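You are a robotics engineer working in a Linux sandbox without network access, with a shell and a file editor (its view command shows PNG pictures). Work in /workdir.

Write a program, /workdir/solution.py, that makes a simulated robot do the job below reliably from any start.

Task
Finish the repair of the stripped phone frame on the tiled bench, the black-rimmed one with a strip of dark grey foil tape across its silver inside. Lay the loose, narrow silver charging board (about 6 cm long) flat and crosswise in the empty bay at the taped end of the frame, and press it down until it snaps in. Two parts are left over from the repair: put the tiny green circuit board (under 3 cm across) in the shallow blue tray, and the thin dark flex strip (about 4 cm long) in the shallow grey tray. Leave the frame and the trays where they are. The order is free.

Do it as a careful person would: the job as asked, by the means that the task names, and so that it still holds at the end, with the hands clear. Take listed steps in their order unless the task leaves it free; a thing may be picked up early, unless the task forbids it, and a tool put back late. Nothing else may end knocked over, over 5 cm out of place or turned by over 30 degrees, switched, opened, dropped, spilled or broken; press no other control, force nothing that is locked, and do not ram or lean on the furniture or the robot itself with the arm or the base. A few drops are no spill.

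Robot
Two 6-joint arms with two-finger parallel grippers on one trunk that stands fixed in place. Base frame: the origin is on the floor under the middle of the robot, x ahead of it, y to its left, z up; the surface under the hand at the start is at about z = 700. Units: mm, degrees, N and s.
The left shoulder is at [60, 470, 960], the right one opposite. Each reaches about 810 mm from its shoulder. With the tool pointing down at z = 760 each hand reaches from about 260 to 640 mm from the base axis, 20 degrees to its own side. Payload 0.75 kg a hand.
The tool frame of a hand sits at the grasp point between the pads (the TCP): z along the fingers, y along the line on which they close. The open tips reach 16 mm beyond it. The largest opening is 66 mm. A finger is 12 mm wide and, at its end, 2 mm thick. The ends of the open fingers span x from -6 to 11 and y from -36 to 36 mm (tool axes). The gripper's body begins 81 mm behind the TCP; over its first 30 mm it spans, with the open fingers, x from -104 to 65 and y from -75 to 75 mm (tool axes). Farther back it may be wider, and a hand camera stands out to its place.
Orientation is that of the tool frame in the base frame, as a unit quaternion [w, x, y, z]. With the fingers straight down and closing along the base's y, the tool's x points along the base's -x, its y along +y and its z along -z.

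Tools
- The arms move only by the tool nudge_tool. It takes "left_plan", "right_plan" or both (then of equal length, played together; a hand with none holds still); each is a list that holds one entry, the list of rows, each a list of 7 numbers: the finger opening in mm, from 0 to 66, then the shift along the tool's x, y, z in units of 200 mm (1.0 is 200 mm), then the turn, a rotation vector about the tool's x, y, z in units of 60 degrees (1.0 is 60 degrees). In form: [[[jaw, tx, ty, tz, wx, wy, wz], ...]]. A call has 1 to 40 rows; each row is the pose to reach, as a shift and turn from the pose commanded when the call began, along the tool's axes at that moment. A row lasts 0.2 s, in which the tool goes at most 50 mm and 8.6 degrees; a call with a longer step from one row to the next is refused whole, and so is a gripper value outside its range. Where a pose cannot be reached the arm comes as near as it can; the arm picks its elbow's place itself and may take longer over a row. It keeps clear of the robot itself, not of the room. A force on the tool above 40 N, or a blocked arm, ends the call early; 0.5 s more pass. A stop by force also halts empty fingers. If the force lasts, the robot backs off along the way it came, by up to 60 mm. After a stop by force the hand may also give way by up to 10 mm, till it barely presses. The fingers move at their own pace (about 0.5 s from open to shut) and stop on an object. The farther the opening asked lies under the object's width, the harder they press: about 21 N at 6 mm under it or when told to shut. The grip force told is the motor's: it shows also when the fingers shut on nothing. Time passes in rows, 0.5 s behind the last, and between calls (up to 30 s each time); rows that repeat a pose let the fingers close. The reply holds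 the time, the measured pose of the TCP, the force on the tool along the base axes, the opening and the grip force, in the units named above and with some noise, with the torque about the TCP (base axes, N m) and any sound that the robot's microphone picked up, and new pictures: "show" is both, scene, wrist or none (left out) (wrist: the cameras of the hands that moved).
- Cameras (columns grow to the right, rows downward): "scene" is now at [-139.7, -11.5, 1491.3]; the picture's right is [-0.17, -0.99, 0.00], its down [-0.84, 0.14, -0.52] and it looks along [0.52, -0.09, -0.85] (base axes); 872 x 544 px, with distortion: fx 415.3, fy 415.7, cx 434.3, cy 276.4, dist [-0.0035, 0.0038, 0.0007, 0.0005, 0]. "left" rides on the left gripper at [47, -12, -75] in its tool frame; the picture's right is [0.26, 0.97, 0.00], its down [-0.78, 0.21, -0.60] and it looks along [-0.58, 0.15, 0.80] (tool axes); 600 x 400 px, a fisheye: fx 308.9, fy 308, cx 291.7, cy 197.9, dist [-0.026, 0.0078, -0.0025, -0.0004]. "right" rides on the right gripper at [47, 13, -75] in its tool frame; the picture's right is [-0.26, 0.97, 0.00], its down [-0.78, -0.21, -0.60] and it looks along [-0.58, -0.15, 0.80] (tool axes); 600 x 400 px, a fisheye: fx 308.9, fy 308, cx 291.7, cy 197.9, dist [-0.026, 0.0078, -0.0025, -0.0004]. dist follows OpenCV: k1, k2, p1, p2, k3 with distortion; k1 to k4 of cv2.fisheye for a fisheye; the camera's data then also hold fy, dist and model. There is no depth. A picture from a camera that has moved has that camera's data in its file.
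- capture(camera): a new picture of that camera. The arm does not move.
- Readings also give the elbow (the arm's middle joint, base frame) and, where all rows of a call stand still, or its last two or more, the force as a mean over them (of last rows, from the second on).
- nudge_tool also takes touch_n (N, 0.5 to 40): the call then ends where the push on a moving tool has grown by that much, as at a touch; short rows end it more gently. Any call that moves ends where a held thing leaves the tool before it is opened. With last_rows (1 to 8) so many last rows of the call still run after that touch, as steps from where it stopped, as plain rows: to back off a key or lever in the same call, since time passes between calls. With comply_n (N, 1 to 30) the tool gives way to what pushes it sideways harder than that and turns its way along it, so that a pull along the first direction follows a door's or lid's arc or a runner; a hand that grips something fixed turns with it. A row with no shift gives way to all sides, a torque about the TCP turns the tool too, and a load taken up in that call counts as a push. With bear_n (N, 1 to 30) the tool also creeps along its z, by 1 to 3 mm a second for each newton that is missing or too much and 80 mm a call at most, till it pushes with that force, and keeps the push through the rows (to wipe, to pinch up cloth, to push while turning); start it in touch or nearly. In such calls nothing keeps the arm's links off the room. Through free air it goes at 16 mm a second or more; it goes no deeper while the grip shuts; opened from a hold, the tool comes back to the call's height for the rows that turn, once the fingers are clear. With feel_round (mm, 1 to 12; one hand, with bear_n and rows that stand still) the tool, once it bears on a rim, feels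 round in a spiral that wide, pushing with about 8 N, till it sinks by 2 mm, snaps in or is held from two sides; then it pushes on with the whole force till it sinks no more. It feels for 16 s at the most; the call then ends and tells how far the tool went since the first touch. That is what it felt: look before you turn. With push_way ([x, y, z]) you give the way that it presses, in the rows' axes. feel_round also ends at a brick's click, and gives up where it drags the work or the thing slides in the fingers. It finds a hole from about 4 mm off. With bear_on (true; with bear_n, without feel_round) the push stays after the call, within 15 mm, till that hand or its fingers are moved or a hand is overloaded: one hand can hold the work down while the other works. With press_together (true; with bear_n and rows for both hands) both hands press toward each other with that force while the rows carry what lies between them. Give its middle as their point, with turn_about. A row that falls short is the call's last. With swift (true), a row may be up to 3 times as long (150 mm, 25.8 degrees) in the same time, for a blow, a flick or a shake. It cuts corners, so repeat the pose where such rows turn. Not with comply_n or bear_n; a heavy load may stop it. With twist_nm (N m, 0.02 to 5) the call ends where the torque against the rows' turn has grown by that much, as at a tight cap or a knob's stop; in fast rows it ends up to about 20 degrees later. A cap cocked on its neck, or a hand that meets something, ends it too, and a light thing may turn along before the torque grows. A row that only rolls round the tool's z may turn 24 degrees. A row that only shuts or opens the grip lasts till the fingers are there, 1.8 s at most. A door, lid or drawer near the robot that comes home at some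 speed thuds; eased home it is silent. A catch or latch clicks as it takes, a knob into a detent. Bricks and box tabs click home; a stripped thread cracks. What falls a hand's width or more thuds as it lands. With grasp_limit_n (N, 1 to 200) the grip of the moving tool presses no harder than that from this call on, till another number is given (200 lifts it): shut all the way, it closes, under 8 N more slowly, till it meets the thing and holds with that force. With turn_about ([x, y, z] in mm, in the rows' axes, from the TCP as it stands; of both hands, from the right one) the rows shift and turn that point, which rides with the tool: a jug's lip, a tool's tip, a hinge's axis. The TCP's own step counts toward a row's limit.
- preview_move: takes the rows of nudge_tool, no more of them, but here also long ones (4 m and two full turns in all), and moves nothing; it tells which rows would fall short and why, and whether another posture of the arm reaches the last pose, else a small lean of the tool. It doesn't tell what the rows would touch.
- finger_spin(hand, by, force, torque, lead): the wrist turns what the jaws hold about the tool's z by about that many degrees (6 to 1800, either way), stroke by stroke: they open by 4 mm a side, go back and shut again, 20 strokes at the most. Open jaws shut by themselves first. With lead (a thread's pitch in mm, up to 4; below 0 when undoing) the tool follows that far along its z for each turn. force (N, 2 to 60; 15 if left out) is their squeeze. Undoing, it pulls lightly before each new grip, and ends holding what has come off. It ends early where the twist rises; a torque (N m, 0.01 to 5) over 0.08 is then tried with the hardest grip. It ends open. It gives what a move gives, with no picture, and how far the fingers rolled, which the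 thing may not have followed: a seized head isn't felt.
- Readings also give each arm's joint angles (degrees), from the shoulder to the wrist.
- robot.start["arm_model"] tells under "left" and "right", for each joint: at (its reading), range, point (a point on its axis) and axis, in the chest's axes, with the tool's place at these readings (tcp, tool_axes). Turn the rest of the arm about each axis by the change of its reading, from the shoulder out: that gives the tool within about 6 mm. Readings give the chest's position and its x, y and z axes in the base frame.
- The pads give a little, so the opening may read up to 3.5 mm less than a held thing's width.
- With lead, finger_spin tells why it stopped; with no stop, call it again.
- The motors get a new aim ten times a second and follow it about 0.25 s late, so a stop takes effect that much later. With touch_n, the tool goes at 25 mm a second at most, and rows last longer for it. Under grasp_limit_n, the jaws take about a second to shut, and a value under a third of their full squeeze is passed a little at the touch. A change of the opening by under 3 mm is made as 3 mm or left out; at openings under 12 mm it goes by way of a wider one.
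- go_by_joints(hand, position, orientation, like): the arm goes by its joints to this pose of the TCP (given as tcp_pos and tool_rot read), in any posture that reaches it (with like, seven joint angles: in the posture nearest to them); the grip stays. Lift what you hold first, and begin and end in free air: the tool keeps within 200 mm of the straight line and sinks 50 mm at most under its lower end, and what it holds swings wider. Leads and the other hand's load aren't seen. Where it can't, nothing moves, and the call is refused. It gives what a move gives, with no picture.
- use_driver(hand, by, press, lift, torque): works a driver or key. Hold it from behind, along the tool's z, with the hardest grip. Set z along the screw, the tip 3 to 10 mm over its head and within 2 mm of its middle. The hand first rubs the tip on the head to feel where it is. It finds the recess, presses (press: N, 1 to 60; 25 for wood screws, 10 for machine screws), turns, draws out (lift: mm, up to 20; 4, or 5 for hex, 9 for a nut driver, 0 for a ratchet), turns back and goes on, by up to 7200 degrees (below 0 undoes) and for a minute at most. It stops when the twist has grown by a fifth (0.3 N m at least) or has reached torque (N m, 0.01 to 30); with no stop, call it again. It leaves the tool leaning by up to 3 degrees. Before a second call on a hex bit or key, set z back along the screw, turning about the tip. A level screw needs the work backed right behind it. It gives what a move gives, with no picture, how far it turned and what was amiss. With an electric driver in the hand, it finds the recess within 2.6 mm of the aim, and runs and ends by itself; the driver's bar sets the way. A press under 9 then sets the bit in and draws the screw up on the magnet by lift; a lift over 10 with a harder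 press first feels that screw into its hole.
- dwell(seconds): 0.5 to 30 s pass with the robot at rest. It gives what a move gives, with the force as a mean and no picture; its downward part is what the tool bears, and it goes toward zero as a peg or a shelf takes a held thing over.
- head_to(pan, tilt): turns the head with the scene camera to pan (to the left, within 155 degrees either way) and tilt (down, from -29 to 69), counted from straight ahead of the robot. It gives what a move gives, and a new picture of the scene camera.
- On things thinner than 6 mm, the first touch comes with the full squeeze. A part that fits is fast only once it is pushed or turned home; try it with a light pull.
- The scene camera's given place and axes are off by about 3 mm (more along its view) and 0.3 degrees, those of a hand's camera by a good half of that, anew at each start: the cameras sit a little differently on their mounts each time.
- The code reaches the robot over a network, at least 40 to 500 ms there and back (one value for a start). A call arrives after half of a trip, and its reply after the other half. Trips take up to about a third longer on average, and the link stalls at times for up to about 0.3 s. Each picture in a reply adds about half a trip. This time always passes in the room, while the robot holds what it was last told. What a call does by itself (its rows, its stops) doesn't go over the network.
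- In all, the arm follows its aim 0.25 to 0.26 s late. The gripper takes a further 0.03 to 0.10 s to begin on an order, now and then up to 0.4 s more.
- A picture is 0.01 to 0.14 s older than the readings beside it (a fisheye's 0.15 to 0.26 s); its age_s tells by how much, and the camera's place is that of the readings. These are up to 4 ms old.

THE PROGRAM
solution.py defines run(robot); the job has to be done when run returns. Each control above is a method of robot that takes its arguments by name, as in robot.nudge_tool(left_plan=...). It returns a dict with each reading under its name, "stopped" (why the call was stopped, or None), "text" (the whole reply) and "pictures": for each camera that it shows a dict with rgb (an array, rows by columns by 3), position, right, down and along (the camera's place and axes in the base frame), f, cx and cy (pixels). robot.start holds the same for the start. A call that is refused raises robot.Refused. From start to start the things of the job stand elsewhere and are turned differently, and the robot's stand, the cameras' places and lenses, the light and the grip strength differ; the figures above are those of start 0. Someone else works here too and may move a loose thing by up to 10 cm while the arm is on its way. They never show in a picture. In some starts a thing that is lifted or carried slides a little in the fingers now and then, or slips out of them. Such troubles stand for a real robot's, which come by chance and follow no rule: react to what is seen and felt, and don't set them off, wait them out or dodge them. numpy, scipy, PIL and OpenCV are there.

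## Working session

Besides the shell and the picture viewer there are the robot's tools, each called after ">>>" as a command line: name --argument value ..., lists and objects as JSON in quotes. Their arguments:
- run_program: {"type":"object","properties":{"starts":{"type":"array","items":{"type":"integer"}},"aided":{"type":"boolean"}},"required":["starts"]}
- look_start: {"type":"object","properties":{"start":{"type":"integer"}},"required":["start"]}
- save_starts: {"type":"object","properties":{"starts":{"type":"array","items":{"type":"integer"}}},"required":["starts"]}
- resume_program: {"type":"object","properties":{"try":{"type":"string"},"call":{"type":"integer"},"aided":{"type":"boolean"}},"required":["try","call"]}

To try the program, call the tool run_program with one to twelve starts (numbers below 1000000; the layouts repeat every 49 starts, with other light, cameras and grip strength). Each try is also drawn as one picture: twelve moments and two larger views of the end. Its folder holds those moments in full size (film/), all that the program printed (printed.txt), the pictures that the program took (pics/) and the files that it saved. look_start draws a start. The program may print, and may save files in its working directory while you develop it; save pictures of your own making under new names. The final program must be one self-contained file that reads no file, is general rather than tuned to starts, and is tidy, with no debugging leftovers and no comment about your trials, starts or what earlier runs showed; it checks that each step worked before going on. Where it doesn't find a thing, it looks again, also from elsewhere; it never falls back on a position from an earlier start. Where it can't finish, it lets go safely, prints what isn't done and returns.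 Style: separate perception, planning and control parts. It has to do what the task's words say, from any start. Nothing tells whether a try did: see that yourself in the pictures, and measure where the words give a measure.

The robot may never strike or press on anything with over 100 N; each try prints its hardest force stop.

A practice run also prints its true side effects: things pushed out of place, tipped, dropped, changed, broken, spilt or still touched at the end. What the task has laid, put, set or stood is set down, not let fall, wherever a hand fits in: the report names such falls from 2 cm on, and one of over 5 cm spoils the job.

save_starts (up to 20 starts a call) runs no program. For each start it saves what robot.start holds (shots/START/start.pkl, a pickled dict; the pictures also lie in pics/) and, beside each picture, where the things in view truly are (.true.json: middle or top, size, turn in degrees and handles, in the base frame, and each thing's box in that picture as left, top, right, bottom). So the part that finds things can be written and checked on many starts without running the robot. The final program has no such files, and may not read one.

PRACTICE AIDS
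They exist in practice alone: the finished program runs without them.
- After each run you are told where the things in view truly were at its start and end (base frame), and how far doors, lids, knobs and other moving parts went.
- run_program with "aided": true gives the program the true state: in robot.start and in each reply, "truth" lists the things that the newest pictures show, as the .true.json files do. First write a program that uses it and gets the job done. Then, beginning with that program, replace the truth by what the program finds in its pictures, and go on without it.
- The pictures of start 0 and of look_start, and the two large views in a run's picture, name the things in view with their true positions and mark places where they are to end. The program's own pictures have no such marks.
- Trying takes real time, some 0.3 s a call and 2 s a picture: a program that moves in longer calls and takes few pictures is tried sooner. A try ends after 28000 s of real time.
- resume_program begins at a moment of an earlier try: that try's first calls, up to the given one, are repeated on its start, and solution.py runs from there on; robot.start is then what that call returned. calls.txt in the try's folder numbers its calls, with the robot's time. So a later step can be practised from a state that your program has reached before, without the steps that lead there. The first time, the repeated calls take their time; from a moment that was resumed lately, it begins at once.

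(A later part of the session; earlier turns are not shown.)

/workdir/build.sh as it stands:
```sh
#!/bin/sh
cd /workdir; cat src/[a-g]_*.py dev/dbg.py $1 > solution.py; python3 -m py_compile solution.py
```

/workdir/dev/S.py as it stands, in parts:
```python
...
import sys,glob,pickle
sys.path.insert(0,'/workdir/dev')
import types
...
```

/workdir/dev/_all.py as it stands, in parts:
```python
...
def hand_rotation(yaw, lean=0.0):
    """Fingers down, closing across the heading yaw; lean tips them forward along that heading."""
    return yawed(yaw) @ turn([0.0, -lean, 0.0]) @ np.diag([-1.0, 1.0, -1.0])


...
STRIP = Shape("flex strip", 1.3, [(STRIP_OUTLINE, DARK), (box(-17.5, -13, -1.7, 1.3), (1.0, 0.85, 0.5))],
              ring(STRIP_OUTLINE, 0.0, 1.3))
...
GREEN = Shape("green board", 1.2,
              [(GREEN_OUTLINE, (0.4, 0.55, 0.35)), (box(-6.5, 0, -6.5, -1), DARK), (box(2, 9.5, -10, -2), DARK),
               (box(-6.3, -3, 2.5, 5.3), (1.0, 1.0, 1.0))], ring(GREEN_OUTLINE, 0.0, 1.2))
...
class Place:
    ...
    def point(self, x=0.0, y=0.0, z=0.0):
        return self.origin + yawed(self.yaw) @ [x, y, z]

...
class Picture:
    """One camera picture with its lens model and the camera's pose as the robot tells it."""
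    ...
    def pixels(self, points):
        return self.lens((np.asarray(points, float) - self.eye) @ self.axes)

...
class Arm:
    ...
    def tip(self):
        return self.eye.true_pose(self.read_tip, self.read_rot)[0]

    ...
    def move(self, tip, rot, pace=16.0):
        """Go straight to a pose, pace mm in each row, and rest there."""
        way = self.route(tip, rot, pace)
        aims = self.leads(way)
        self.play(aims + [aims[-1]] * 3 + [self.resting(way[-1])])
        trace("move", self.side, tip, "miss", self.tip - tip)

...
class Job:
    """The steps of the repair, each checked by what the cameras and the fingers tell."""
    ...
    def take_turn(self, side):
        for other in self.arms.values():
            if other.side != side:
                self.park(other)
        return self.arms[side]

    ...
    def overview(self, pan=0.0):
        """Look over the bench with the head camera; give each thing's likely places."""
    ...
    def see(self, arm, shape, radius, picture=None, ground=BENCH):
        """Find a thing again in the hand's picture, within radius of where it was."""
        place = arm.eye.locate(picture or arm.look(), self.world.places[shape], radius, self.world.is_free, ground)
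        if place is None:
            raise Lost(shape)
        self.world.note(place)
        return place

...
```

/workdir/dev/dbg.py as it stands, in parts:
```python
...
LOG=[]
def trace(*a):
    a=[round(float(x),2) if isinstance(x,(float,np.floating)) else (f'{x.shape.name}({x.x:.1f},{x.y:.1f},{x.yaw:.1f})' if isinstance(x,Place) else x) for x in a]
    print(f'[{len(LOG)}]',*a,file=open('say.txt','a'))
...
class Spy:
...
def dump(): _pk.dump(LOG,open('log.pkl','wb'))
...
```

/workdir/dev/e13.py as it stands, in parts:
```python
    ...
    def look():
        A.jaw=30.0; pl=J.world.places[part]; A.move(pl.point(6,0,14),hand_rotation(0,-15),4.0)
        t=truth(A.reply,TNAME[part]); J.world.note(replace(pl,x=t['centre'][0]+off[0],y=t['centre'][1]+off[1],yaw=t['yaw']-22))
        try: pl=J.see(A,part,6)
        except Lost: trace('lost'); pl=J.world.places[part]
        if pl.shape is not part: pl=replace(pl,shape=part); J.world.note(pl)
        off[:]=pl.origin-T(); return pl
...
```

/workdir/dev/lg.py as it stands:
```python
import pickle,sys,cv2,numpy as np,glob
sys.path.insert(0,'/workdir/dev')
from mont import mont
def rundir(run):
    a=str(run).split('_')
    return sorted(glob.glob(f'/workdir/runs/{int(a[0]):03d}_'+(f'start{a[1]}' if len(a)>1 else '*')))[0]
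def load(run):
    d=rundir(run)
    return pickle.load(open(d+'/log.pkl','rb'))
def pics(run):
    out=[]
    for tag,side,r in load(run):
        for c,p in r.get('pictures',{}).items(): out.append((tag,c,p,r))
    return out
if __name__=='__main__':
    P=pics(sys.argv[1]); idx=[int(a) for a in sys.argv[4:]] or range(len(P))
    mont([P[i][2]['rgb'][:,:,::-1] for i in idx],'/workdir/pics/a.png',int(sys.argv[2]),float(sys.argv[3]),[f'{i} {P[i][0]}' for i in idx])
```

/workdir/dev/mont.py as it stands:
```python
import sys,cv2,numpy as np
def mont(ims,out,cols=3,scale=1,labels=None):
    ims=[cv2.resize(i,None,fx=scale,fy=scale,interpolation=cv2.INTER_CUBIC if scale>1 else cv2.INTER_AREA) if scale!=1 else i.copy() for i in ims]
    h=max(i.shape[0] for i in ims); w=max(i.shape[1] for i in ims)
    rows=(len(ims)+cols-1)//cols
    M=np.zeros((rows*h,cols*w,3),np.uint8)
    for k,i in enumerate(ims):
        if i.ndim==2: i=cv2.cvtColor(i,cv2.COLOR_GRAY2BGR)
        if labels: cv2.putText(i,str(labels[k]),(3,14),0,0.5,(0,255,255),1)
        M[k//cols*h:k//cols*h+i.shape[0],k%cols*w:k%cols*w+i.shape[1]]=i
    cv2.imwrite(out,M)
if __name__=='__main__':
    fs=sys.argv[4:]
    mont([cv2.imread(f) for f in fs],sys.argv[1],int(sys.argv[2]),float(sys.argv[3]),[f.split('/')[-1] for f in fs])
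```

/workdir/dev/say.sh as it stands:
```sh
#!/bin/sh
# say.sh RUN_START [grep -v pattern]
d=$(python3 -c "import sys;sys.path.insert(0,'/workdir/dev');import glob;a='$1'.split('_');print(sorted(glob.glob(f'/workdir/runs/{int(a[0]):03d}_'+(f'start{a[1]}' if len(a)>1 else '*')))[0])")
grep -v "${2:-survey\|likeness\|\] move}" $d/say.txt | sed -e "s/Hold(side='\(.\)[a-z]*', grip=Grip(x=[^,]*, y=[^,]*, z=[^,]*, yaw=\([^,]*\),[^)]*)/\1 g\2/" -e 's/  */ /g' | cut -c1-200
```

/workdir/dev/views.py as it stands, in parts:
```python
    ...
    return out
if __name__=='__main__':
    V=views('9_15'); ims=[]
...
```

```bash
cd /workdir; dev/say.sh 23 | grep 'TR\|lost\|STOP' | cut -c1-190
```

```text
[20] TR turned {'name': 'black flex strip', 'centre': [393.0, -189.0, 701.0], 'size': [41.0, 20.0, 1.0], 'yaw': -156.0, 'tilt': 0, 'foot_top_z': [700.0, 701.0]}
[27] TR dragged [ 271. -186. 701.] [ 269.33 -188.55 702.53]
[28] TR dragged [ 251. -184. 701.] [ 249.31 -186.51 703.19]
[29] TR dragged [ 251. -184. 701.] [ 249.48 -186.49 703. ]
[40] TRIAL flex L-15 sq2.5 depth2.54 read695.8 (0,1,0,t0,g5.0,F7)(0,1,0,t0,g5.0,F6)^(0,0,8,t1,g5.0,F7)(0,0,8,t1,g5.0,F7)
[48] TR dragged [ 251. -185. 701.] [ 251.06 -189.26 702.3 ]
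[49] TR dragged [ 251. -185. 701.] [ 250.96 -189.03 702.3 ]
[50] TR dragged [ 251. -185. 701.] [ 250.86 -188.89 702.3 ]
[62] TRIAL flex L-15 sq2.5 depth1.65 read696.7 (-1,2,0,t0,g5.0,F7)(-1,2,0,t0,g5.0,F7)^(0,2,8,t0,g5.0,F6)(0,2,8,t0,g5.0,F7)
[70] TR dragged [ 251. -187. 701.] [ 250.25 -190.77 702.13]
[71] TR dragged [ 251. -187. 701.] [ 250.25 -190.65 702.13]
[72] TR dragged [ 251. -186. 701.] [ 250.17 -190.44 702.12]
[87] TRIAL flex L-15 sq2.5 depth0.95 read697.3 (0,2,0,t0,g5.0,F7)(0,1,0,t0,g5.0,F7)^(0,2,7,t0,g5.0,F7)(0,2,7,t0,g5.0,F6)
[96] TR dragged [ 251. -188. 701.] [ 250.93 -191.59 702.44]
[97] TR dragged [ 251. -188. 701.] [ 250.8 -191.36 702.46]
[98] TR dragged [ 251. -188. 701.] [ 250.7 -191.26 702.56]
[108] TRIAL flex L-15 sq2.5 depth0.47 read698.2 (0,2,0,t0,g5.0,F7)(0,2,0,t0,g5.0,F7)^(0,3,8,t0,g5.0,F7)(0,2,8,t0,g5.0,F6)
[120] TR dragged [ 251. -190. 701.] [ 250.99 -193.48 702.36]
[121] TR dragged [ 251. -190. 701.] [ 250.99 -193.32 702.36]
[122] TR dragged [ 251. -189. 701.] [ 250.89 -193.17 702.36]
[134] TRIAL flex L-15 sq2.5 depth-0.09 read698.7 (-8,2,0,t0,g4.0,F0)(-8,2,0,t0,g4.0,F0)^(-8,2,0,t0,g4.0,F0)(-8,2,0,t0,g4.0,F0)
[142] TR dragged [ 254. -188. 701.] [ 253.93 -191.78 702.35]
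[143] TR dragged [ 253. -188. 700.] [ 253.23 -191.55 702.25]
[144] TR dragged [ 253. -188. 701.] [ 252.89 -191.16 702.37]
[159] TRIAL flex L-15 sq2.5 depth-0.32 read698.7 (-15,0,0,t0,g4.0,F0)(-15,0,0,t0,g4.0,F0)^(-15,0,0,t0,g4.0,F0)(-15,0,0,t0,g4.0,F0)
[167] TR dragged [ 253. -184. 701.] [ 252.93 -187.99 702.17]
[168] TR dragged [ 253. -184. 701.] [ 252.71 -187.62 702.08]
[169] TR dragged [ 253. -184. 701.] [ 252.55 -187.34 702.32]
[179] TRIAL flex L-15 sq2.5 depth-0.80 read699.2 (-15,31,-686,t141,g4.0,F0)(-59,51,-700,t180,g4.0,F0)^(-59,51,-700,t180,g4.0,F0)(-59,51,-700,t180,g4.0,F0)
[183] lost
[187] TR dragged [ 304. -243. 1.] [ 260.85 -244.56 702.3 ]
[188] TR dragged [ 304. -243. 1.] [ 213.32 -244.1 699.33]
[189] TR dragged [ 304. -243. 1.] [ 212.21 -244.32 700.48]
[192] lost
[217] TRIAL flex L-15 sq2.5 depth-16.69 read715.1 (0,0,0,t180,g4.0,F0)(0,0,0,t180,g4.0,F0)^(0,0,0,t180,g4.0,F0)(0,0,0,t180,g4.0,F0)
[231] TR dragged [ 304. -243. 1.] [ 354.38 -245.05 703.99]
[232] TR dragged [ 304. -243. 1.] [ 353.01 -244.52 704.18]
[233] TR dragged [ 304. -243. 1.] [ 350.48 -244.42 704.89]
[236] lost
[261] TRIAL flex L-15 sq6 depth-12.62 read711.1 (0,0,0,t180,g0.0,F17)(0,0,0,t180,g0.0,F18)^(0,0,0,t180,g0.0,F17)(0,0,0,t180,g0.0,F17)
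[275] TR dragged [ 304. -243. 1.] [ 352.75 -244.7 703.71]
[276] TR dragged [ 304. -243. 1.] [ 349.92 -246.08 705.02]
[277] TR dragged [ 304. -243. 1.] [ 348.28 -246.2 704.09]
[280] lost
[305] TRIAL flex L-15 sq6 depth-14.02 read712.5 (0,0,0,t180,g0.0,F17)(0,0,0,t180,g0.0,F17)^(0,0,0,t180,g0.0,F17)(0,0,0,t180,g0.0,F17)
[319] TR dragged [ 304. -243. 1.] [ 354.33 -243.12 704.36]
[320] TR dragged [ 304. -243. 1.] [ 352.7 -242.61 704.58]
[321] TR dragged [ 304. -243. 1.] [ 351.18 -242.03 704.19]
[324] lost
[349] TRIAL flex L-15 sq6 depth-14.14 read712.6 (0,0,0,t180,g0.0,F17)(0,0,0,t180,g0.0,F17)^(0,0,0,t180,g0.0,F17)(0,0,0,t180,g0.0,F17)
[363] TR dragged [ 304. -243. 1.] [ 353.63 -244.31 703.76]
[364] TR dragged [ 304. -243. 1.] [ 351.78 -244.15 704.69]
[365] TR dragged [ 304. -243. 1.] [ 349.48 -244.3 704.89]
[368] lost
[393] TRIAL flex L-15 sq6 depth-15.02 read713.5 (0,0,0,t180,g0.0,F17)(0,0,0,t180,g0.0,F17)^(0,0,0,t180,g0.0,F17)(0,0,0,t180,g0.0,F17)
[407] TR dragged [ 304. -243. 1.] [ 353.03 -245.1 704.86]
[408] TR dragged [ 304. -243. 1.] [ 350.88 -244.79 703.89]
[409] TR dragged [ 304. -243. 1.] [ 348.15 -245.7 704.11]
[412] lost
[437] TRIAL flex L-15 sq6 depth-15.11 read713.5 (0,0,0,t180,g0.0,F17)(0,0,0,t180,g0.0,F18)^(0,0,0,t180,g0.0,F17)(0,0,0,t180,g0.0,F18)
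[451] TR dragged [ 304. -243. 1.] [ 352.71 -244.5 704.78]
[452] TR dragged [ 304. -243. 1.] [ 350.68 -244.47 704.79]
[453] TR dragged [ 304. -243. 1.] [ 348.88 -244.52 704.19]
[456] lost
[481] TRIAL flex L-15 sq6 depth-16.05 read714.5 (0,0,0,t180,g0.0,F17)(0,0,0,t180,g0.0,F17)^(0,0,0,t180,g0.0,F17)(0,0,0,t180,g0.0,F17)
[495] TR dragged [ 304. -243. 1.] [ 353.51 -243.99 704.18]
[496] TR dragged [ 304. -243. 1.] [ 351.71 -244.01 703.68]
[497] TR dragged [ 304. -243. 1.] [ 350.73 -243.81 704.16]
[500] lost
[525] TRIAL flex L-15 sq6 depth-16.62 read715.1 (0,0,0,t180,g0.0,F17)(0,0,0,t180,g0.0,F17)^(0,0,0,t180,g0.0,F18)(0,0,0,t180,g0.0,F17)
[539] TR dragged [ 304. -243. 1.] [ 353.08 -244.71 703.79]
[540] TR dragged [ 304. -243. 1.] [ 350.78 -245.01 703.59]
[541] TR dragged [ 304. -243. 1.] [ 348.7 -245.01 704.48]
[544] lost
[569] TRIAL flex L-15 sq6 depth-16.41 read714.9 (0,0,0,t180,g0.0,F18)(0,0,0,t180,g0.0,F17)^(0,0,0,t180,g0.0,F17)(0,0,0,t180,g0.0,F17)
[583] TR dragged [ 304. -243. 1.] [ 353.98 -244.5 704.09]
[584] TR dragged [ 304. -243. 1.] [ 351.92 -245.11 703.92]
[585] TR dragged [ 304. -243. 1.] [ 350.34 -244.88 704.16]
[588] lost
[613] TRIAL flex L-32 sq2.5 depth-13.15 read712.9 (0,0,0,t180,g4.0,F0)(0,0,0,t180,g4.0,F0)^(0,0,0,t180,g4.0,F0)(0,0,0,t180,g4.0,F0)
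[627] TR dragged [ 304. -243. 1.] [ 353.75 -245.11 704.31]
[628] TR dragged [ 304. -243. 1.] [ 351.95 -245.73 703.31]
[629] TR dragged [ 304. -243. 1.] [ 350.35 -246.55 703.91]
[632] lost
[657] TRIAL flex L-32 sq2.5 depth-14.11 read713.9 (0,0,0,t180,g4.0,F0)(0,0,0,t180,g4.0,F0)^(0,0,0,t180,g4.0,F0)(0,0,0,t180,g4.0,F0)
[671] TR dragged [ 304. -243. 1.] [ 352.78 -245. 704.59]
[672] TR dragged [ 304. -243. 1.] [ 350.91 -244.98 704.38]
[673] TR dragged [ 304. -243. 1.] [ 349.28 -244.91 703.99]
[676] lost
[701] TRIAL flex L-32 sq2.5 depth-15.37 read715.1 (0,0,0,t180,g4.0,F0)(0,0,0,t180,g4.0,F0)^(0,0,0,t180,g4.0,F0)(0,0,0,t180,g4.0,F0)
[715] TR dragged [ 304. -243. 1.] [ 353.85 -245.98 704.01]
[716] TR dragged [ 304. -243. 1.] [ 351.68 -246.5 704.39]
[717] TR dragged [ 304. -243. 1.] [ 348.68 -248.15 704.99]
[720] lost
[745] TRIAL flex L-32 sq2.5 depth-15.61 read715.4 (0,0,0,t180,g4.0,F0)(0,0,0,t180,g4.0,F0)^(0,0,0,t180,g4.0,F0)(0,0,0,t180,g4.0,F0)
[759] TR dragged [ 304. -243. 1.] [ 353.38 -245.41 703.19]
[760] TR dragged [ 304. -243. 1.] [ 351.91 -245.31 704.38]
[761] TR dragged [ 304. -243. 1.] [ 350.36 -245.46 704.25]
[764] lost
[789] TRIAL flex L-32 sq2.5 depth-15.56 read715.3 (0,0,0,t180,g4.0,F0)(0,0,0,t180,g4.0,F0)^(0,0,0,t180,g4.0,F0)(0,0,0,t180,g4.0,F0)
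[803] TR dragged [ 304. -243. 1.] [ 354.53 -245.16 703.56]
[804] TR dragged [ 304. -243. 1.] [ 352.35 -245. 703.31]
[805] TR dragged [ 304. -243. 1.] [ 351.01 -245.87 703.78]
[808] lost
[833] TRIAL flex L-32 sq2.5 depth-15.46 read715.2 (0,0,0,t180,g4.0,F0)(0,0,0,t180,g4.0,F0)^(0,0,0,t180,g4.0,F0)(0,0,0,t180,g4.0,F0)
[847] TR dragged [ 304. -243. 1.] [ 354.08 -244.78 703.89]
[848] TR dragged [ 304. -243. 1.] [ 352.31 -244.89 703.48]
[849] TR dragged [ 304. -243. 1.] [ 350.88 -244.78 703.59]
[852] lost
[877] TRIAL flex L-32 sq2.5 depth-16.59 read716.4 (0,0,0,t180,g4.0,F0)(0,0,0,t180,g4.0,F0)^(0,0,0,t180,g4.0,F0)(0,0,0,t180,g4.0,F0)
[891] TR dragged [ 304. -243. 1.] [ 352.78 -244.72 703.29]
[892] TR dragged [ 304. -243. 1.] [ 351.38 -245.08 703.39]
[893] TR dragged [ 304. -243. 1.] [ 349.55 -245.71 703.61]
[896] lost
[921] TRIAL flex L-32 sq2.5 depth-16.76 read716.5 (0,0,0,t180,g4.0,F0)(0,0,0,t180,g4.0,F0)^(0,0,0,t180,g4.0,F0)(0,0,0,t180,g4.0,F0)
[935] TR dragged [ 304. -243. 1.] [ 353.45 -244.11 703.41]
[936] TR dragged [ 304. -243. 1.] [ 351.21 -244.5 703.38]
[937] TR dragged [ 304. -243. 1.] [ 349.18 -244.63 703.69]
[940] lost
[965] TRIAL flex L-3 sq2.5 depth-10.08 read707.5 (0,0,0,t180,g4.0,F0)(0,0,0,t180,g4.0,F0)^(0,0,0,t180,g4.0,F0)(0,0,0,t180,g4.0,F0)
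[979] TR dragged [ 304. -243. 1.] [ 352.52 -244.25 703.52]
[980] TR dragged [ 304. -243. 1.] [ 349.95 -244.41 703.91]
[981] TR dragged [ 304. -243. 1.] [ 347.08 -243.78 704.29]
[984] lost
[1009] TRIAL flex L-3 sq2.5 depth-10.69 read708.1 (0,0,0,t180,g4.0,F0)(0,0,0,t180,g4.0,F0)^(0,0,0,t180,g4.0,F0)(0,0,0,t180,g4.0,F0)
[1023] TR dragged [ 304. -243. 1.] [ 353.21 -244.45 703.68]
[1024] TR dragged [ 304. -243. 1.] [ 351.78 -244.1 703.49]
[1025] TR dragged [ 304. -243. 1.] [ 349.58 -244.5 703.49]
[1028] lost
[1053] TRIAL flex L-3 sq2.5 depth-12.48 read709.9 (0,0,0,t180,g4.0,F0)(0,0,0,t180,g4.0,F0)^(0,0,0,t180,g4.0,F0)(0,0,0,t180,g4.0,F0)
[1067] TR dragged [ 304. -243. 1.] [ 353.11 -244.17 703.88]
[1068] TR dragged [ 304. -243. 1.] [ 350.08 -243.65 703.09]
[1069] TR dragged [ 304. -243. 1.] [ 347.78 -243.63 703.89]
[1072] lost
[1097] TRIAL flex L-3 sq2.5 depth-11.71 read709.1 (0,0,0,t180,g4.0,F0)(0,0,0,t180,g4.0,F0)^(0,0,0,t180,g4.0,F0)(0,0,0,t180,g4.0,F0)
[1111] TR dragged [ 304. -243. 1.] [ 351.91 -245.15 703.58]
[1112] TR dragged [ 304. -243. 1.] [ 348.88 -244.25 703.29]
[1113] TR dragged [ 304. -243. 1.] [ 346.81 -244.67 703.38]
[1116] lost
[1141] TRIAL flex L-3 sq2.5 depth-13.21 read710.6 (0,0,0,t180,g4.0,F0)(0,0,0,t180,g4.0,F0)^(0,0,0,t180,g4.0,F0)(0,0,0,t180,g4.0,F0)
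[1155] TR dragged [ 304. -243. 1.] [ 350.68 -242.15 702.99]
[1156] TR dragged [ 304. -243. 1.] [ 348.08 -242.1 702.79]
[1157] TR dragged [ 304. -243. 1.] [ 345.61 -240.92 703.28]
[1160] lost
[1185] TRIAL flex L-3 sq2.5 depth-13.60 read711.0 (0,0,0,t180,g4.0,F0)(0,0,0,t180,g4.0,F0)^(0,0,0,t180,g4.0,F0)(0,0,0,t180,g4.0,F0)
[1199] TR dragged [ 304. -243. 1.] [ 350.85 -244.81 702.51]
[1200] TR dragged [ 304. -243. 1.] [ 347.81 -244.7 703.18]
[1201] TR dragged [ 304. -243. 1.] [ 344.71 -243.6 703.48]
[1204] lost
[1229] TRIAL flex L-3 sq2.5 depth-14.27 read711.7 (0,0,0,t180,g4.0,F0)(0,0,0,t180,g4.0,F0)^(0,0,0,t180,g4.0,F0)(0,0,0,t180,g4.0,F0)
[1243] TR dragged [ 304. -243. 1.] [ 352.05 -244.77 702.81]
[1244] TR dragged [ 304. -243. 1.] [ 349.55 -244.21 702.51]
[1245] TR dragged [ 304. -243. 1.] [ 347.05 -244.53 702.91]
[1248] lost
[1273] TRIAL flex L-3 sq2.5 depth-14.71 read712.1 (0,0,0,t180,g4.0,F0)(0,0,0,t180,g4.0,F0)^(0,0,0,t180,g4.0,F0)(0,0,0,t180,g4.0,F0)
```

```bash
cd /workdir; cat > dev/e14.py <<'E'
def run(robot):
    robot=Spy(robot)
    try: main(robot)
    finally: dump()
def main(robot):
    J=Job(robot); J.overview(); out=[]
    b=[t for _,_,r in LOG for t in r.get('truth',[]) if t['name']=='charging board'][0]; E=b['centre'][0]-130
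    for side,part in (('right',STRIP),('left',GREEN)):
        A=J.take_turn(side); pl=J.world.places[part]; y=pl.y
        def shot(tag):
            p=A.look(); out.append((tag,side,E,y,p,A.eye.error.copy(),A.eye.covariance.copy(),A.tip.copy()))
        A.move(np.array([300,y,790.]),hand_rotation(0,-35),25.0); shot('far')
        A.move(pl.point(0,0,45),hand_rotation(0,-20),15.0)
        try: J.see(A,part,60)
        except Lost: trace('lost')
        A.move(np.array([300,y,790.]),hand_rotation(0,-35),15.0); shot('far2')
        lean=-35 if E<200 else -15
        A.move(np.array([E+22,y,716.]),hand_rotation(0,lean),15.0); shot('near')
        A.move(np.array([E+2,y,714.]),hand_rotation(0,lean),15.0); shot('at')
        A.move(np.array([E+70,y,740.]),hand_rotation(0,lean),15.0)
    _pk.dump([(a,b,c,d,p.__dict__,e,f,g) for a,b,c,d,p,e,f,g in out],open('edge.pkl','wb'))
E
./build.sh dev/e14.py
```

```text
(no output)
```

>>> run_program --starts '[0,4,14,19,3,9,61,66]' --aided true

```text
start 0: the program ran to its end; ended at 77 s after 29 calls; force stops 0; side effects: none; picture: runs/024_start0/film.png
truly, at the start (base frame, mm): stripped phone frame middle [500.0, 3.0, 703.0], turned -2.0 degrees; small circuit board middle [363.0, 246.0, 701.0], turned -124.0 degrees; board tray top [494.0, 214.0, 702.0], turned -76.0 degrees; black flex strip middle [433.0, -221.0, 701.0], turned 90.0 degrees; scrap tray top [589.0, -258.0, 702.0], turned 62.0 degrees; charging board middle [470.0, 80.0, 702.0], turned -90.0 degrees; blue board tray middle [494.0, 214.0, 712.0], turned -76.0 degrees; foil tape tail middle [463.0, 24.0, 702.0], turned to 0.2 degrees (shut 0.0, open 100.0); foil tape tail middle [462.0, 8.0, 702.0], turned to -0.2 degrees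 (shut 0.0, open 100.0); foil tape strip middle [461.0, -11.0, 702.0], turned -2.0 degrees; grey scrap tray middle [589.0, -258.0, 712.0], turned 62.0 degrees; empty red can middle [666.0, 404.0, 768.0], turned -132.0 degrees
truly, at the end (base frame, mm): stripped phone frame middle [500.0, 3.0, 703.0], turned -2.0 degrees; small circuit board middle [363.0, 246.0, 701.0], turned -124.0 degrees; board tray top [494.0, 214.0, 702.0], turned -76.0 degrees; black flex strip middle [424.0, -317.0, 701.0], turned 90.0 degrees; scrap tray top [589.0, -258.0, 702.0], turned 62.0 degrees; blue board tray middle [494.0, 214.0, 712.0], turned -76.0 degrees; charging board middle [470.0, 80.0, 702.0], turned -90.0 degrees; foil tape tail middle [463.0, 24.0, 702.0], turned to 0.2 degrees (shut 0.0, open 100.0); foil tape tail middle [462.0, 8.0, 702.0], turned to -0.2 degrees (shut 0.0, open 100.0); foil tape strip middle [461.0, -11.0, 702.0], turned -2.0 degrees; empty red can middle [666.0, 404.0, 768.0], turned -132.0 degrees; white backlight panel middle [767.0, 276.0, 713.0], turned -128.0 degrees; small ivory phone shell middle [779.0, 251.0, 709.0], turned -95.0 degrees; white tablet back cover middle [781.0, 322.0, 707.0], turned -89.0 degrees; half-peeled display middle [792.0, 304.0, 712.0], turned -122.0 degrees; black phone back cover middle [809.0, 217.0, 702.0], turned -52.0 degrees
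truly, parts that move: foil tape tail turns from 0 (shut) to 100 (open) degrees: 0.2 at the start, 0.2 to 0.2 on the way, 0.2 at the end; foil tape tail turns from 0 (shut) to 100 (open) degrees: -0.2 at the start, -0.2 to -0.2 on the way, -0.2 at the end; near board catch slides from 0 (shut) to 1 (open) mm: -0 at the start, -0 to -0 on the way, -0 at the end; far board catch slides from 0 (shut) to 1 (open) mm: -0 at the start, -0 to -0 on the way, -0 at the end

start 4: the program ran to its end; ended at 70 s after 29 calls; force stops 0; side effects: none; picture: runs/024_start4/film.png
truly, at the start (base frame, mm): stripped phone frame middle [446.0, 4.0, 703.0], turned -97.0 degrees; small circuit board middle [446.0, 303.0, 701.0], turned 100.0 degrees; board tray top [541.0, 210.0, 702.0], turned 91.0 degrees; black flex strip middle [407.0, -140.0, 701.0], turned -104.0 degrees; scrap tray top [534.0, -223.0, 702.0], turned -12.0 degrees; blue board tray middle [541.0, 210.0, 712.0], turned 91.0 degrees; charging board middle [420.0, 130.0, 702.0], turned -90.0 degrees; foil tape strip middle [435.0, 44.0, 702.0], turned -97.0 degrees; foil tape tail middle [455.0, 41.0, 702.0], turned to -0.2 degrees (shut 0.0, open 100.0); foil tape tail middle [471.0, 39.0, 702.0], turned to 0.2 degrees (shut 0.0, open 100.0); empty red can middle [616.0, 454.0, 768.0], turned -132.0 degrees; grey scrap tray middle [534.0, -223.0, 712.0], turned -12.0 degrees; white backlight panel middle [717.0, 326.0, 713.0], turned -128.0 degrees; small ivory phone shell middle [729.0, 301.0, 709.0], turned -95.0 degrees; half-peeled display middle [742.0, 354.0, 712.0], turned -122.0 degrees; white tablet back cover middle [731.0, 372.0, 707.0], turned -89.0 degrees
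truly, at the end (base frame, mm): stripped phone frame middle [446.0, 4.0, 703.0], turned -97.0 degrees; small circuit board middle [446.0, 303.0, 701.0], turned 100.0 degrees; board tray top [541.0, 210.0, 702.0], turned 91.0 degrees; black flex strip middle [358.0, -106.0, 701.0], turned -104.0 degrees; scrap tray top [534.0, -223.0, 702.0], turned -12.0 degrees; charging board middle [420.0, 130.0, 702.0], turned -90.0 degrees; blue board tray middle [541.0, 210.0, 712.0], turned 91.0 degrees; foil tape strip middle [435.0, 44.0, 702.0], turned -97.0 degrees; foil tape tail middle [455.0, 41.0, 702.0], turned to -0.2 degrees (shut 0.0, open 100.0); foil tape tail middle [471.0, 39.0, 702.0], turned to 0.2 degrees (shut 0.0, open 100.0); empty red can middle [616.0, 454.0, 768.0], turned -132.0 degrees; white backlight panel middle [717.0, 326.0, 713.0], turned -128.0 degrees; small ivory phone shell middle [729.0, 301.0, 709.0], turned -95.0 degrees; white tablet back cover middle [731.0, 372.0, 707.0], turned -89.0 degrees; half-peeled display middle [742.0, 354.0, 712.0], turned -122.0 degrees; grey scrap tray middle [534.0, -223.0, 712.0], turned -12.0 degrees
truly, parts that move: foil tape tail turns from 0 (shut) to 100 (open) degrees: -0.2 at the start, -0.2 to -0.2 on the way, -0.2 at the end; foil tape tail turns from 0 (shut) to 100 (open) degrees: 0.2 at the start, 0.2 to 0.2 on the way, 0.2 at the end; near board catch slides from 0 (shut) to 1 (open) mm: -0 at the start, -0 to -0 on the way, -0 at the end

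start 14: the program ran to its end; ended at 75 s after 29 calls; force stops 0; side effects: none; picture: runs/024_start14/film.png
truly, at the start (base frame, mm): stripped phone frame middle [354.0, -51.0, 703.0], turned -159.0 degrees; small circuit board middle [262.0, 240.0, 701.0], turned -28.0 degrees; board tray top [453.0, 138.0, 702.0], turned 89.0 degrees; black flex strip middle [276.0, -140.0, 701.0], turned -164.0 degrees; scrap tray top [425.0, -277.0, 702.0], turned -110.0 degrees; blue board tray middle [453.0, 138.0, 712.0], turned 89.0 degrees; charging board middle [320.0, 80.0, 702.0], turned -90.0 degrees; foil tape strip middle [384.0, -23.0, 702.0], turned -159.0 degrees; grey scrap tray middle [425.0, -277.0, 712.0], turned -110.0 degrees; foil tape tail middle [391.0, -41.0, 702.0], turned to -0.2 degrees (shut 0.0, open 100.0); foil tape tail middle [397.0, -56.0, 702.0], turned to 0.2 degrees (shut 0.0, open 100.0); empty red can middle [516.0, 404.0, 768.0], turned -132.0 degrees; white backlight panel middle [617.0, 276.0, 713.0], turned -128.0 degrees; small ivory phone shell middle [629.0, 251.0, 709.0], turned -95.0 degrees; black phone back cover middle [659.0, 217.0, 702.0], turned -52.0 degrees; half-peeled display middle [642.0, 304.0, 712.0], turned -122.0 degrees
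truly, at the end (base frame, mm): stripped phone frame middle [354.0, -51.0, 703.0], turned -159.0 degrees; small circuit board middle [262.0, 240.0, 701.0], turned -28.0 degrees; board tray top [453.0, 138.0, 702.0], turned 89.0 degrees; black flex strip middle [276.0, -140.0, 701.0], turned -164.0 degrees; scrap tray top [425.0, -277.0, 702.0], turned -110.0 degrees; charging board middle [320.0, 80.0, 702.0], turned -90.0 degrees; blue board tray middle [453.0, 138.0, 712.0], turned 89.0 degrees; foil tape strip middle [384.0, -23.0, 702.0], turned -159.0 degrees; empty red can middle [516.0, 404.0, 768.0], turned -132.0 degrees; foil tape tail middle [391.0, -41.0, 702.0], turned to -0.2 degrees (shut 0.0, open 100.0); foil tape tail middle [397.0, -56.0, 702.0], turned to 0.2 degrees (shut 0.0, open 100.0); white backlight panel middle [617.0, 276.0, 713.0], turned -128.0 degrees; grey scrap tray middle [425.0, -277.0, 712.0], turned -110.0 degrees; small ivory phone shell middle [629.0, 251.0, 709.0], turned -95.0 degrees; white tablet back cover middle [631.0, 322.0, 707.0], turned -89.0 degrees; half-peeled display middle [642.0, 304.0, 712.0], turned -122.0 degrees
truly, parts that move: foil tape tail turns from 0 (shut) to 100 (open) degrees: -0.2 at the start, -0.2 to -0.2 on the way, -0.2 at the end; foil tape tail turns from 0 (shut) to 100 (open) degrees: 0.2 at the start, 0.2 to 0.2 on the way, 0.2 at the end; curved tweezers arm turns from 0 (shut) to 4 (open) degrees: -0 at the start, -0 to -0 on the way, -0 at the end

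start 19: the program ran to its end; ended at 69 s after 29 calls; force stops 0; side effects: none; picture: runs/024_start19/film.png
truly, at the start (base frame, mm): stripped phone frame middle [413.0, -134.0, 703.0], turned -38.0 degrees; small circuit board middle [260.0, 66.0, 701.0], turned -81.0 degrees; board tray top [419.0, 192.0, 702.0], turned 82.0 degrees; black flex strip middle [272.0, -266.0, 701.0], turned 36.0 degrees; scrap tray top [455.0, -350.0, 702.0], turned -109.0 degrees; grey scrap tray middle [455.0, -350.0, 712.0], turned -109.0 degrees; charging board middle [320.0, 30.0, 702.0], turned -90.0 degrees; foil tape strip middle [373.0, -123.0, 702.0], turned -38.0 degrees; foil tape tail middle [385.0, -108.0, 702.0], turned to -0.2 degrees (shut 0.0, open 100.0); blue board tray middle [419.0, 192.0, 712.0], turned 82.0 degrees; foil tape tail middle [395.0, -95.0, 702.0], turned to 0.2 degrees (shut 0.0, open 100.0); gold phone back cover middle [759.0, -318.0, 961.0], turned -147.0 degrees; dark phone frame middle [771.0, -342.0, 955.0], turned -152.0 degrees; empty red can middle [516.0, 354.0, 768.0], turned -132.0 degrees; curved tweezers arm middle [781.0, -125.0, 956.0], turned to -0.0 degrees (shut 0.0, open 4.0); curved tweezers middle [784.0, -136.0, 951.0], turned -55.0 degrees
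truly, at the end (base frame, mm): stripped phone frame middle [413.0, -134.0, 703.0], turned -38.0 degrees; small circuit board middle [260.0, 66.0, 701.0], turned -81.0 degrees; board tray top [419.0, 192.0, 702.0], turned 82.0 degrees; black flex strip middle [272.0, -266.0, 701.0], turned 36.0 degrees; scrap tray top [455.0, -350.0, 702.0], turned -109.0 degrees; charging board middle [320.0, 30.0, 702.0], turned -90.0 degrees; blue board tray middle [419.0, 192.0, 712.0], turned 82.0 degrees; foil tape tail middle [395.0, -95.0, 702.0], turned to 0.2 degrees (shut 0.0, open 100.0); foil tape tail middle [385.0, -108.0, 702.0], turned to -0.2 degrees (shut 0.0, open 100.0); foil tape strip middle [373.0, -123.0, 702.0], turned -38.0 degrees; grey scrap tray middle [455.0, -350.0, 712.0], turned -109.0 degrees; empty red can middle [516.0, 354.0, 768.0], turned -132.0 degrees; white backlight panel middle [617.0, 226.0, 713.0], turned -128.0 degrees; small ivory phone shell middle [629.0, 201.0, 709.0], turned -95.0 degrees; gold phone back cover middle [759.0, -318.0, 961.0], turned -147.0 degrees; black phone back cover middle [659.0, 167.0, 702.0], turned -52.0 degrees
truly, parts that move: foil tape tail turns from 0 (shut) to 100 (open) degrees: -0.2 at the start, -0.2 to -0.2 on the way, -0.2 at the end; foil tape tail turns from 0 (shut) to 100 (open) degrees: 0.2 at the start, 0.2 to 0.2 on the way, 0.2 at the end; curved tweezers arm turns from 0 (shut) to 4 (open) degrees: -0 at the start, -0 to -0 on the way, -0 at the end; far board catch slides from 0 (shut) to 1 (open) mm: -0 at the start, -0 to -0 on the way, -0 at the end

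start 3: the program ran to its end; ended at 82 s after 29 calls; force stops 0; side effects: none; picture: runs/024_start3/film.png
truly, at the start (base frame, mm): stripped phone frame middle [425.0, 24.0, 703.0], turned -17.0 degrees; small circuit board middle [371.0, 284.0, 701.0], turned -152.0 degrees; board tray top [500.0, 270.0, 702.0], turned -90.0 degrees; black flex strip middle [280.0, -149.0, 701.0], turned 126.0 degrees; scrap tray top [412.0, -234.0, 702.0], turned 3.0 degrees; charging board middle [370.0, 180.0, 702.0], turned -90.0 degrees; blue board tray middle [500.0, 270.0, 712.0], turned -90.0 degrees; foil tape tail middle [394.0, 54.0, 702.0], turned to 0.2 degrees (shut 0.0, open 100.0); foil tape tail middle [390.0, 39.0, 702.0], turned to -0.2 degrees (shut 0.0, open 100.0); near board catch middle [356.0, 12.0, 703.0], slid to -0.0 (shut 0.0, open 1.0); foil tape strip middle [384.0, 20.0, 702.0], turned -17.0 degrees; empty red can middle [566.0, 504.0, 768.0], turned -132.0 degrees; grey scrap tray middle [412.0, -234.0, 712.0], turned 3.0 degrees; white backlight panel middle [667.0, 376.0, 713.0], turned -128.0 degrees; small ivory phone shell middle [679.0, 351.0, 709.0], turned -95.0 degrees; black phone back cover middle [709.0, 317.0, 702.0], turned -52.0 degrees
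truly, at the end (base frame, mm): stripped phone frame middle [425.0, 24.0, 703.0], turned -17.0 degrees; small circuit board middle [371.0, 284.0, 701.0], turned -152.0 degrees; board tray top [500.0, 270.0, 702.0], turned -90.0 degrees; black flex strip middle [337.0, -81.0, 701.0], turned 125.0 degrees; scrap tray top [412.0, -234.0, 702.0], turned 3.0 degrees; charging board middle [370.0, 180.0, 702.0], turned -90.0 degrees; blue board tray middle [500.0, 270.0, 712.0], turned -90.0 degrees; foil tape tail middle [394.0, 54.0, 702.0], turned to 0.2 degrees (shut 0.0, open 100.0); foil tape tail middle [390.0, 39.0, 702.0], turned to -0.2 degrees (shut 0.0, open 100.0); foil tape strip middle [384.0, 20.0, 702.0], turned -17.0 degrees; empty red can middle [566.0, 504.0, 768.0], turned -132.0 degrees; grey scrap tray middle [412.0, -234.0, 712.0], turned 3.0 degrees; white backlight panel middle [667.0, 376.0, 713.0], turned -128.0 degrees; small ivory phone shell middle [679.0, 351.0, 709.0], turned -95.0 degrees; white tablet back cover middle [681.0, 422.0, 707.0], turned -89.0 degrees; black phone back cover middle [709.0, 317.0, 702.0], turned -52.0 degrees
truly, parts that move: foil tape tail turns from 0 (shut) to 100 (open) degrees: 0.2 at the start, 0.2 to 0.2 on the way, 0.2 at the end; foil tape tail turns from 0 (shut) to 100 (open) degrees: -0.2 at the start, -0.2 to -0.2 on the way, -0.2 at the end; near board catch slides from 0 (shut) to 1 (open) mm: -0 at the start, -0 to -0 on the way, -0 at the end; far board catch slides from 0 (shut) to 1 (open) mm: -0 at the start, -0 to -0 on the way, -0 at the end

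start 9: the program ran to its end; ended at 69 s after 29 calls; force stops 0; side effects: none; picture: runs/024_start9/film.png
truly, at the start (base frame, mm): stripped phone frame middle [414.0, -119.0, 703.0], turned -32.0 degrees; small circuit board middle [335.0, 137.0, 701.0], turned -81.0 degrees; board tray top [480.0, 112.0, 702.0], turned 97.0 degrees; black flex strip middle [295.0, -322.0, 701.0], turned -153.0 degrees; scrap tray top [438.0, -385.0, 702.0], turned 14.0 degrees; blue board tray middle [480.0, 112.0, 712.0], turned 97.0 degrees; charging board middle [370.0, 30.0, 702.0], turned -90.0 degrees; grey scrap tray middle [438.0, -385.0, 712.0], turned 14.0 degrees; foil tape tail middle [392.0, -82.0, 702.0], turned to 0.2 degrees (shut 0.0, open 100.0); foil tape tail middle [384.0, -96.0, 702.0], turned to -0.2 degrees (shut 0.0, open 100.0); foil tape strip middle [373.0, -113.0, 702.0], turned -32.0 degrees; empty red can middle [566.0, 354.0, 768.0], turned -132.0 degrees; white backlight panel middle [667.0, 226.0, 713.0], turned -128.0 degrees; small ivory phone shell middle [679.0, 201.0, 709.0], turned -95.0 degrees; black phone back cover middle [709.0, 167.0, 702.0], turned -52.0 degrees; half-peeled display middle [692.0, 254.0, 712.0], turned -122.0 degrees
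truly, at the end (base frame, mm): stripped phone frame middle [414.0, -119.0, 703.0], turned -32.0 degrees; small circuit board middle [335.0, 137.0, 701.0], turned -81.0 degrees; board tray top [480.0, 112.0, 702.0], turned 97.0 degrees; black flex strip middle [295.0, -322.0, 701.0], turned -153.0 degrees; scrap tray top [438.0, -385.0, 702.0], turned 14.0 degrees; charging board middle [370.0, 30.0, 702.0], turned -90.0 degrees; blue board tray middle [480.0, 112.0, 712.0], turned 97.0 degrees; foil tape tail middle [392.0, -82.0, 702.0], turned to 0.2 degrees (shut 0.0, open 100.0); foil tape tail middle [384.0, -96.0, 702.0], turned to -0.2 degrees (shut 0.0, open 100.0); foil tape strip middle [373.0, -113.0, 702.0], turned -32.0 degrees; empty red can middle [566.0, 354.0, 768.0], turned -132.0 degrees; white backlight panel middle [667.0, 226.0, 713.0], turned -128.0 degrees; small ivory phone shell middle [679.0, 201.0, 709.0], turned -95.0 degrees; grey scrap tray middle [438.0, -385.0, 712.0], turned 14.0 degrees; white tablet back cover middle [681.0, 272.0, 707.0], turned -89.0 degrees; half-peeled display middle [692.0, 254.0, 712.0], turned -122.0 degrees
truly, parts that move: foil tape tail turns from 0 (shut) to 100 (open) degrees: 0.2 at the start, 0.2 to 0.2 on the way, 0.2 at the end; foil tape tail turns from 0 (shut) to 100 (open) degrees: -0.2 at the start, -0.2 to -0.2 on the way, -0.2 at the end

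start 61: the program ran to its end; ended at 78 s after 29 calls; force stops 0; side effects: none; picture: runs/024_start61/film.png
truly, at the start (base frame, mm): stripped phone frame middle [497.0, -127.0, 703.0], turned -43.0 degrees; small circuit board middle [372.0, 161.0, 701.0], turned 61.0 degrees; board tray top [550.0, 120.0, 702.0], turned -90.0 degrees; black flex strip middle [317.0, -293.0, 701.0], turned -85.0 degrees; scrap tray top [484.0, -334.0, 702.0], turned -78.0 degrees; foil tape strip middle [458.0, -113.0, 702.0], turned -43.0 degrees; foil tape tail middle [472.0, -98.0, 702.0], turned to -0.2 degrees (shut 0.0, open 100.0); grey scrap tray middle [484.0, -334.0, 712.0], turned -78.0 degrees; foil tape tail middle [483.0, -87.0, 702.0], turned to 0.2 degrees (shut 0.0, open 100.0); charging board middle [420.0, 30.0, 702.0], turned -90.0 degrees; blue board tray middle [550.0, 120.0, 712.0], turned -90.0 degrees; empty red can middle [616.0, 354.0, 768.0], turned -132.0 degrees; white backlight panel middle [717.0, 226.0, 713.0], turned -128.0 degrees; small ivory phone shell middle [729.0, 201.0, 709.0], turned -95.0 degrees; half-peeled display middle [742.0, 254.0, 712.0], turned -122.0 degrees; white tablet back cover middle [731.0, 272.0, 707.0], turned -89.0 degrees
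truly, at the end (base frame, mm): stripped phone frame middle [497.0, -127.0, 703.0], turned -43.0 degrees; small circuit board middle [372.0, 161.0, 701.0], turned 61.0 degrees; board tray top [550.0, 120.0, 702.0], turned -90.0 degrees; black flex strip middle [317.0, -293.0, 701.0], turned -85.0 degrees; scrap tray top [484.0, -334.0, 702.0], turned -78.0 degrees; charging board middle [420.0, 30.0, 702.0], turned -90.0 degrees; blue board tray middle [550.0, 120.0, 712.0], turned -90.0 degrees; foil tape tail middle [483.0, -87.0, 702.0], turned to 0.2 degrees (shut 0.0, open 100.0); foil tape tail middle [472.0, -98.0, 702.0], turned to -0.2 degrees (shut 0.0, open 100.0); foil tape strip middle [458.0, -113.0, 702.0], turned -43.0 degrees; empty red can middle [616.0, 354.0, 768.0], turned -132.0 degrees; white backlight panel middle [717.0, 226.0, 713.0], turned -128.0 degrees; small ivory phone shell middle [729.0, 201.0, 709.0], turned -95.0 degrees; grey scrap tray middle [484.0, -334.0, 712.0], turned -78.0 degrees; white tablet back cover middle [731.0, 272.0, 707.0], turned -89.0 degrees; half-peeled display middle [742.0, 254.0, 712.0], turned -122.0 degrees
truly, parts that move: foil tape tail turns from 0 (shut) to 100 (open) degrees: -0.2 at the start, -0.2 to -0.2 on the way, -0.2 at the end; foil tape tail turns from 0 (shut) to 100 (open) degrees: 0.2 at the start, 0.2 to 0.2 on the way, 0.2 at the end

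start 66: the program ran to its end; ended at 76 s after 29 calls; force stops 0; side effects: none; picture: runs/024_start66/film.png
truly, at the start (base frame, mm): stripped phone frame middle [381.0, -132.0, 703.0], turned 69.0 degrees; small circuit board middle [302.0, 67.0, 701.0], turned 31.0 degrees; board tray top [499.0, 102.0, 702.0], turned -86.0 degrees; black flex strip middle [272.0, -223.0, 701.0], turned -119.0 degrees; scrap tray top [451.0, -376.0, 702.0], turned -166.0 degrees; charging board middle [370.0, 30.0, 702.0], turned -90.0 degrees; blue board tray middle [499.0, 102.0, 712.0], turned -86.0 degrees; grey scrap tray middle [451.0, -376.0, 712.0], turned -166.0 degrees; near board catch middle [388.0, -202.0, 703.0], slid to -0.0 (shut 0.0, open 1.0); gold phone back cover middle [809.0, -318.0, 961.0], turned -147.0 degrees; foil tape tail middle [349.0, -160.0, 702.0], turned to 0.2 degrees (shut 0.0, open 100.0); foil tape strip middle [382.0, -173.0, 702.0], turned 69.0 degrees; foil tape tail middle [363.0, -166.0, 702.0], turned to -0.2 degrees (shut 0.0, open 100.0); empty red can middle [566.0, 354.0, 768.0], turned -132.0 degrees; dark phone frame middle [821.0, -342.0, 955.0], turned -152.0 degrees; far board catch middle [329.0, -179.0, 703.0], slid to -0.0 (shut 0.0, open 1.0)
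truly, at the end (base frame, mm): stripped phone frame middle [381.0, -132.0, 703.0], turned 69.0 degrees; small circuit board middle [302.0, 67.0, 701.0], turned 31.0 degrees; board tray top [499.0, 102.0, 702.0], turned -86.0 degrees; black flex strip middle [272.0, -223.0, 701.0], turned -119.0 degrees; scrap tray top [451.0, -376.0, 702.0], turned -166.0 degrees; charging board middle [370.0, 30.0, 702.0], turned -90.0 degrees; blue board tray middle [499.0, 102.0, 712.0], turned -86.0 degrees; foil tape tail middle [349.0, -160.0, 702.0], turned to 0.2 degrees (shut 0.0, open 100.0); foil tape tail middle [363.0, -166.0, 702.0], turned to -0.2 degrees (shut 0.0, open 100.0); foil tape strip middle [382.0, -173.0, 702.0], turned 69.0 degrees; grey scrap tray middle [451.0, -376.0, 712.0], turned -166.0 degrees; empty red can middle [566.0, 354.0, 768.0], turned -132.0 degrees; white backlight panel middle [667.0, 226.0, 713.0], turned -128.0 degrees; small ivory phone shell middle [679.0, 201.0, 709.0], turned -95.0 degrees; black phone back cover middle [709.0, 167.0, 702.0], turned -52.0 degrees; white tablet back cover middle [681.0, 272.0, 707.0], turned -89.0 degrees
truly, parts that move: near board catch slides from 0 (shut) to 1 (open) mm: -0 at the start, -0 to -0 on the way, -0 at the end; foil tape tail turns from 0 (shut) to 100 (open) degrees: 0.2 at the start, 0.2 to 0.2 on the way, 0.2 at the end; foil tape tail turns from 0 (shut) to 100 (open) degrees: -0.2 at the start, -0.2 to -0.2 on the way, -0.2 at the end; far board catch slides from 0 (shut) to 1 (open) mm: -0 at the start, -0 to -0 on the way, -0 at the end
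```

```bash
cd /workdir; cat > dev/ed.py <<'E'
import sys; sys.path.insert(0,'/workdir/dev')
from S import *
def edges():
    out=[]
    for f in sorted(glob.glob('/workdir/runs/024_*/edge.pkl')):
        for tag,side,E,y,d,err,cov,tip in pickle.load(open(f,'rb')):
            p=Picture.__new__(Picture); p.__dict__.update(d); out.append((f.split('start')[1].split('/')[0],tag,side,E,y,p,err,cov,tip))
    return out
if __name__=='__main__':
    tag=sys.argv[1]; ims=[];labs=[]
    for s,t,side,E,y,p,err,cov,tip in edges():
        if t==tag:
            im=p.rgb[:,:,::-1].copy(); px=p.pixels(np.array([[E,y+d,700] for d in range(-200,201,40)]))
            for q in px: cv2.circle(im,tuple(q.astype(int)),2,(0,0,255),-1)
            ims.append(im[:270]); labs.append(f'{s} {side} {E}')
    mont(ims,'/workdir/pics/a.png',4,0.75,labs)
E
python3 dev/ed.py far2; cp pics/a.png pics/b.png; python3 dev/ed.py near
```

```text
(no output)
```

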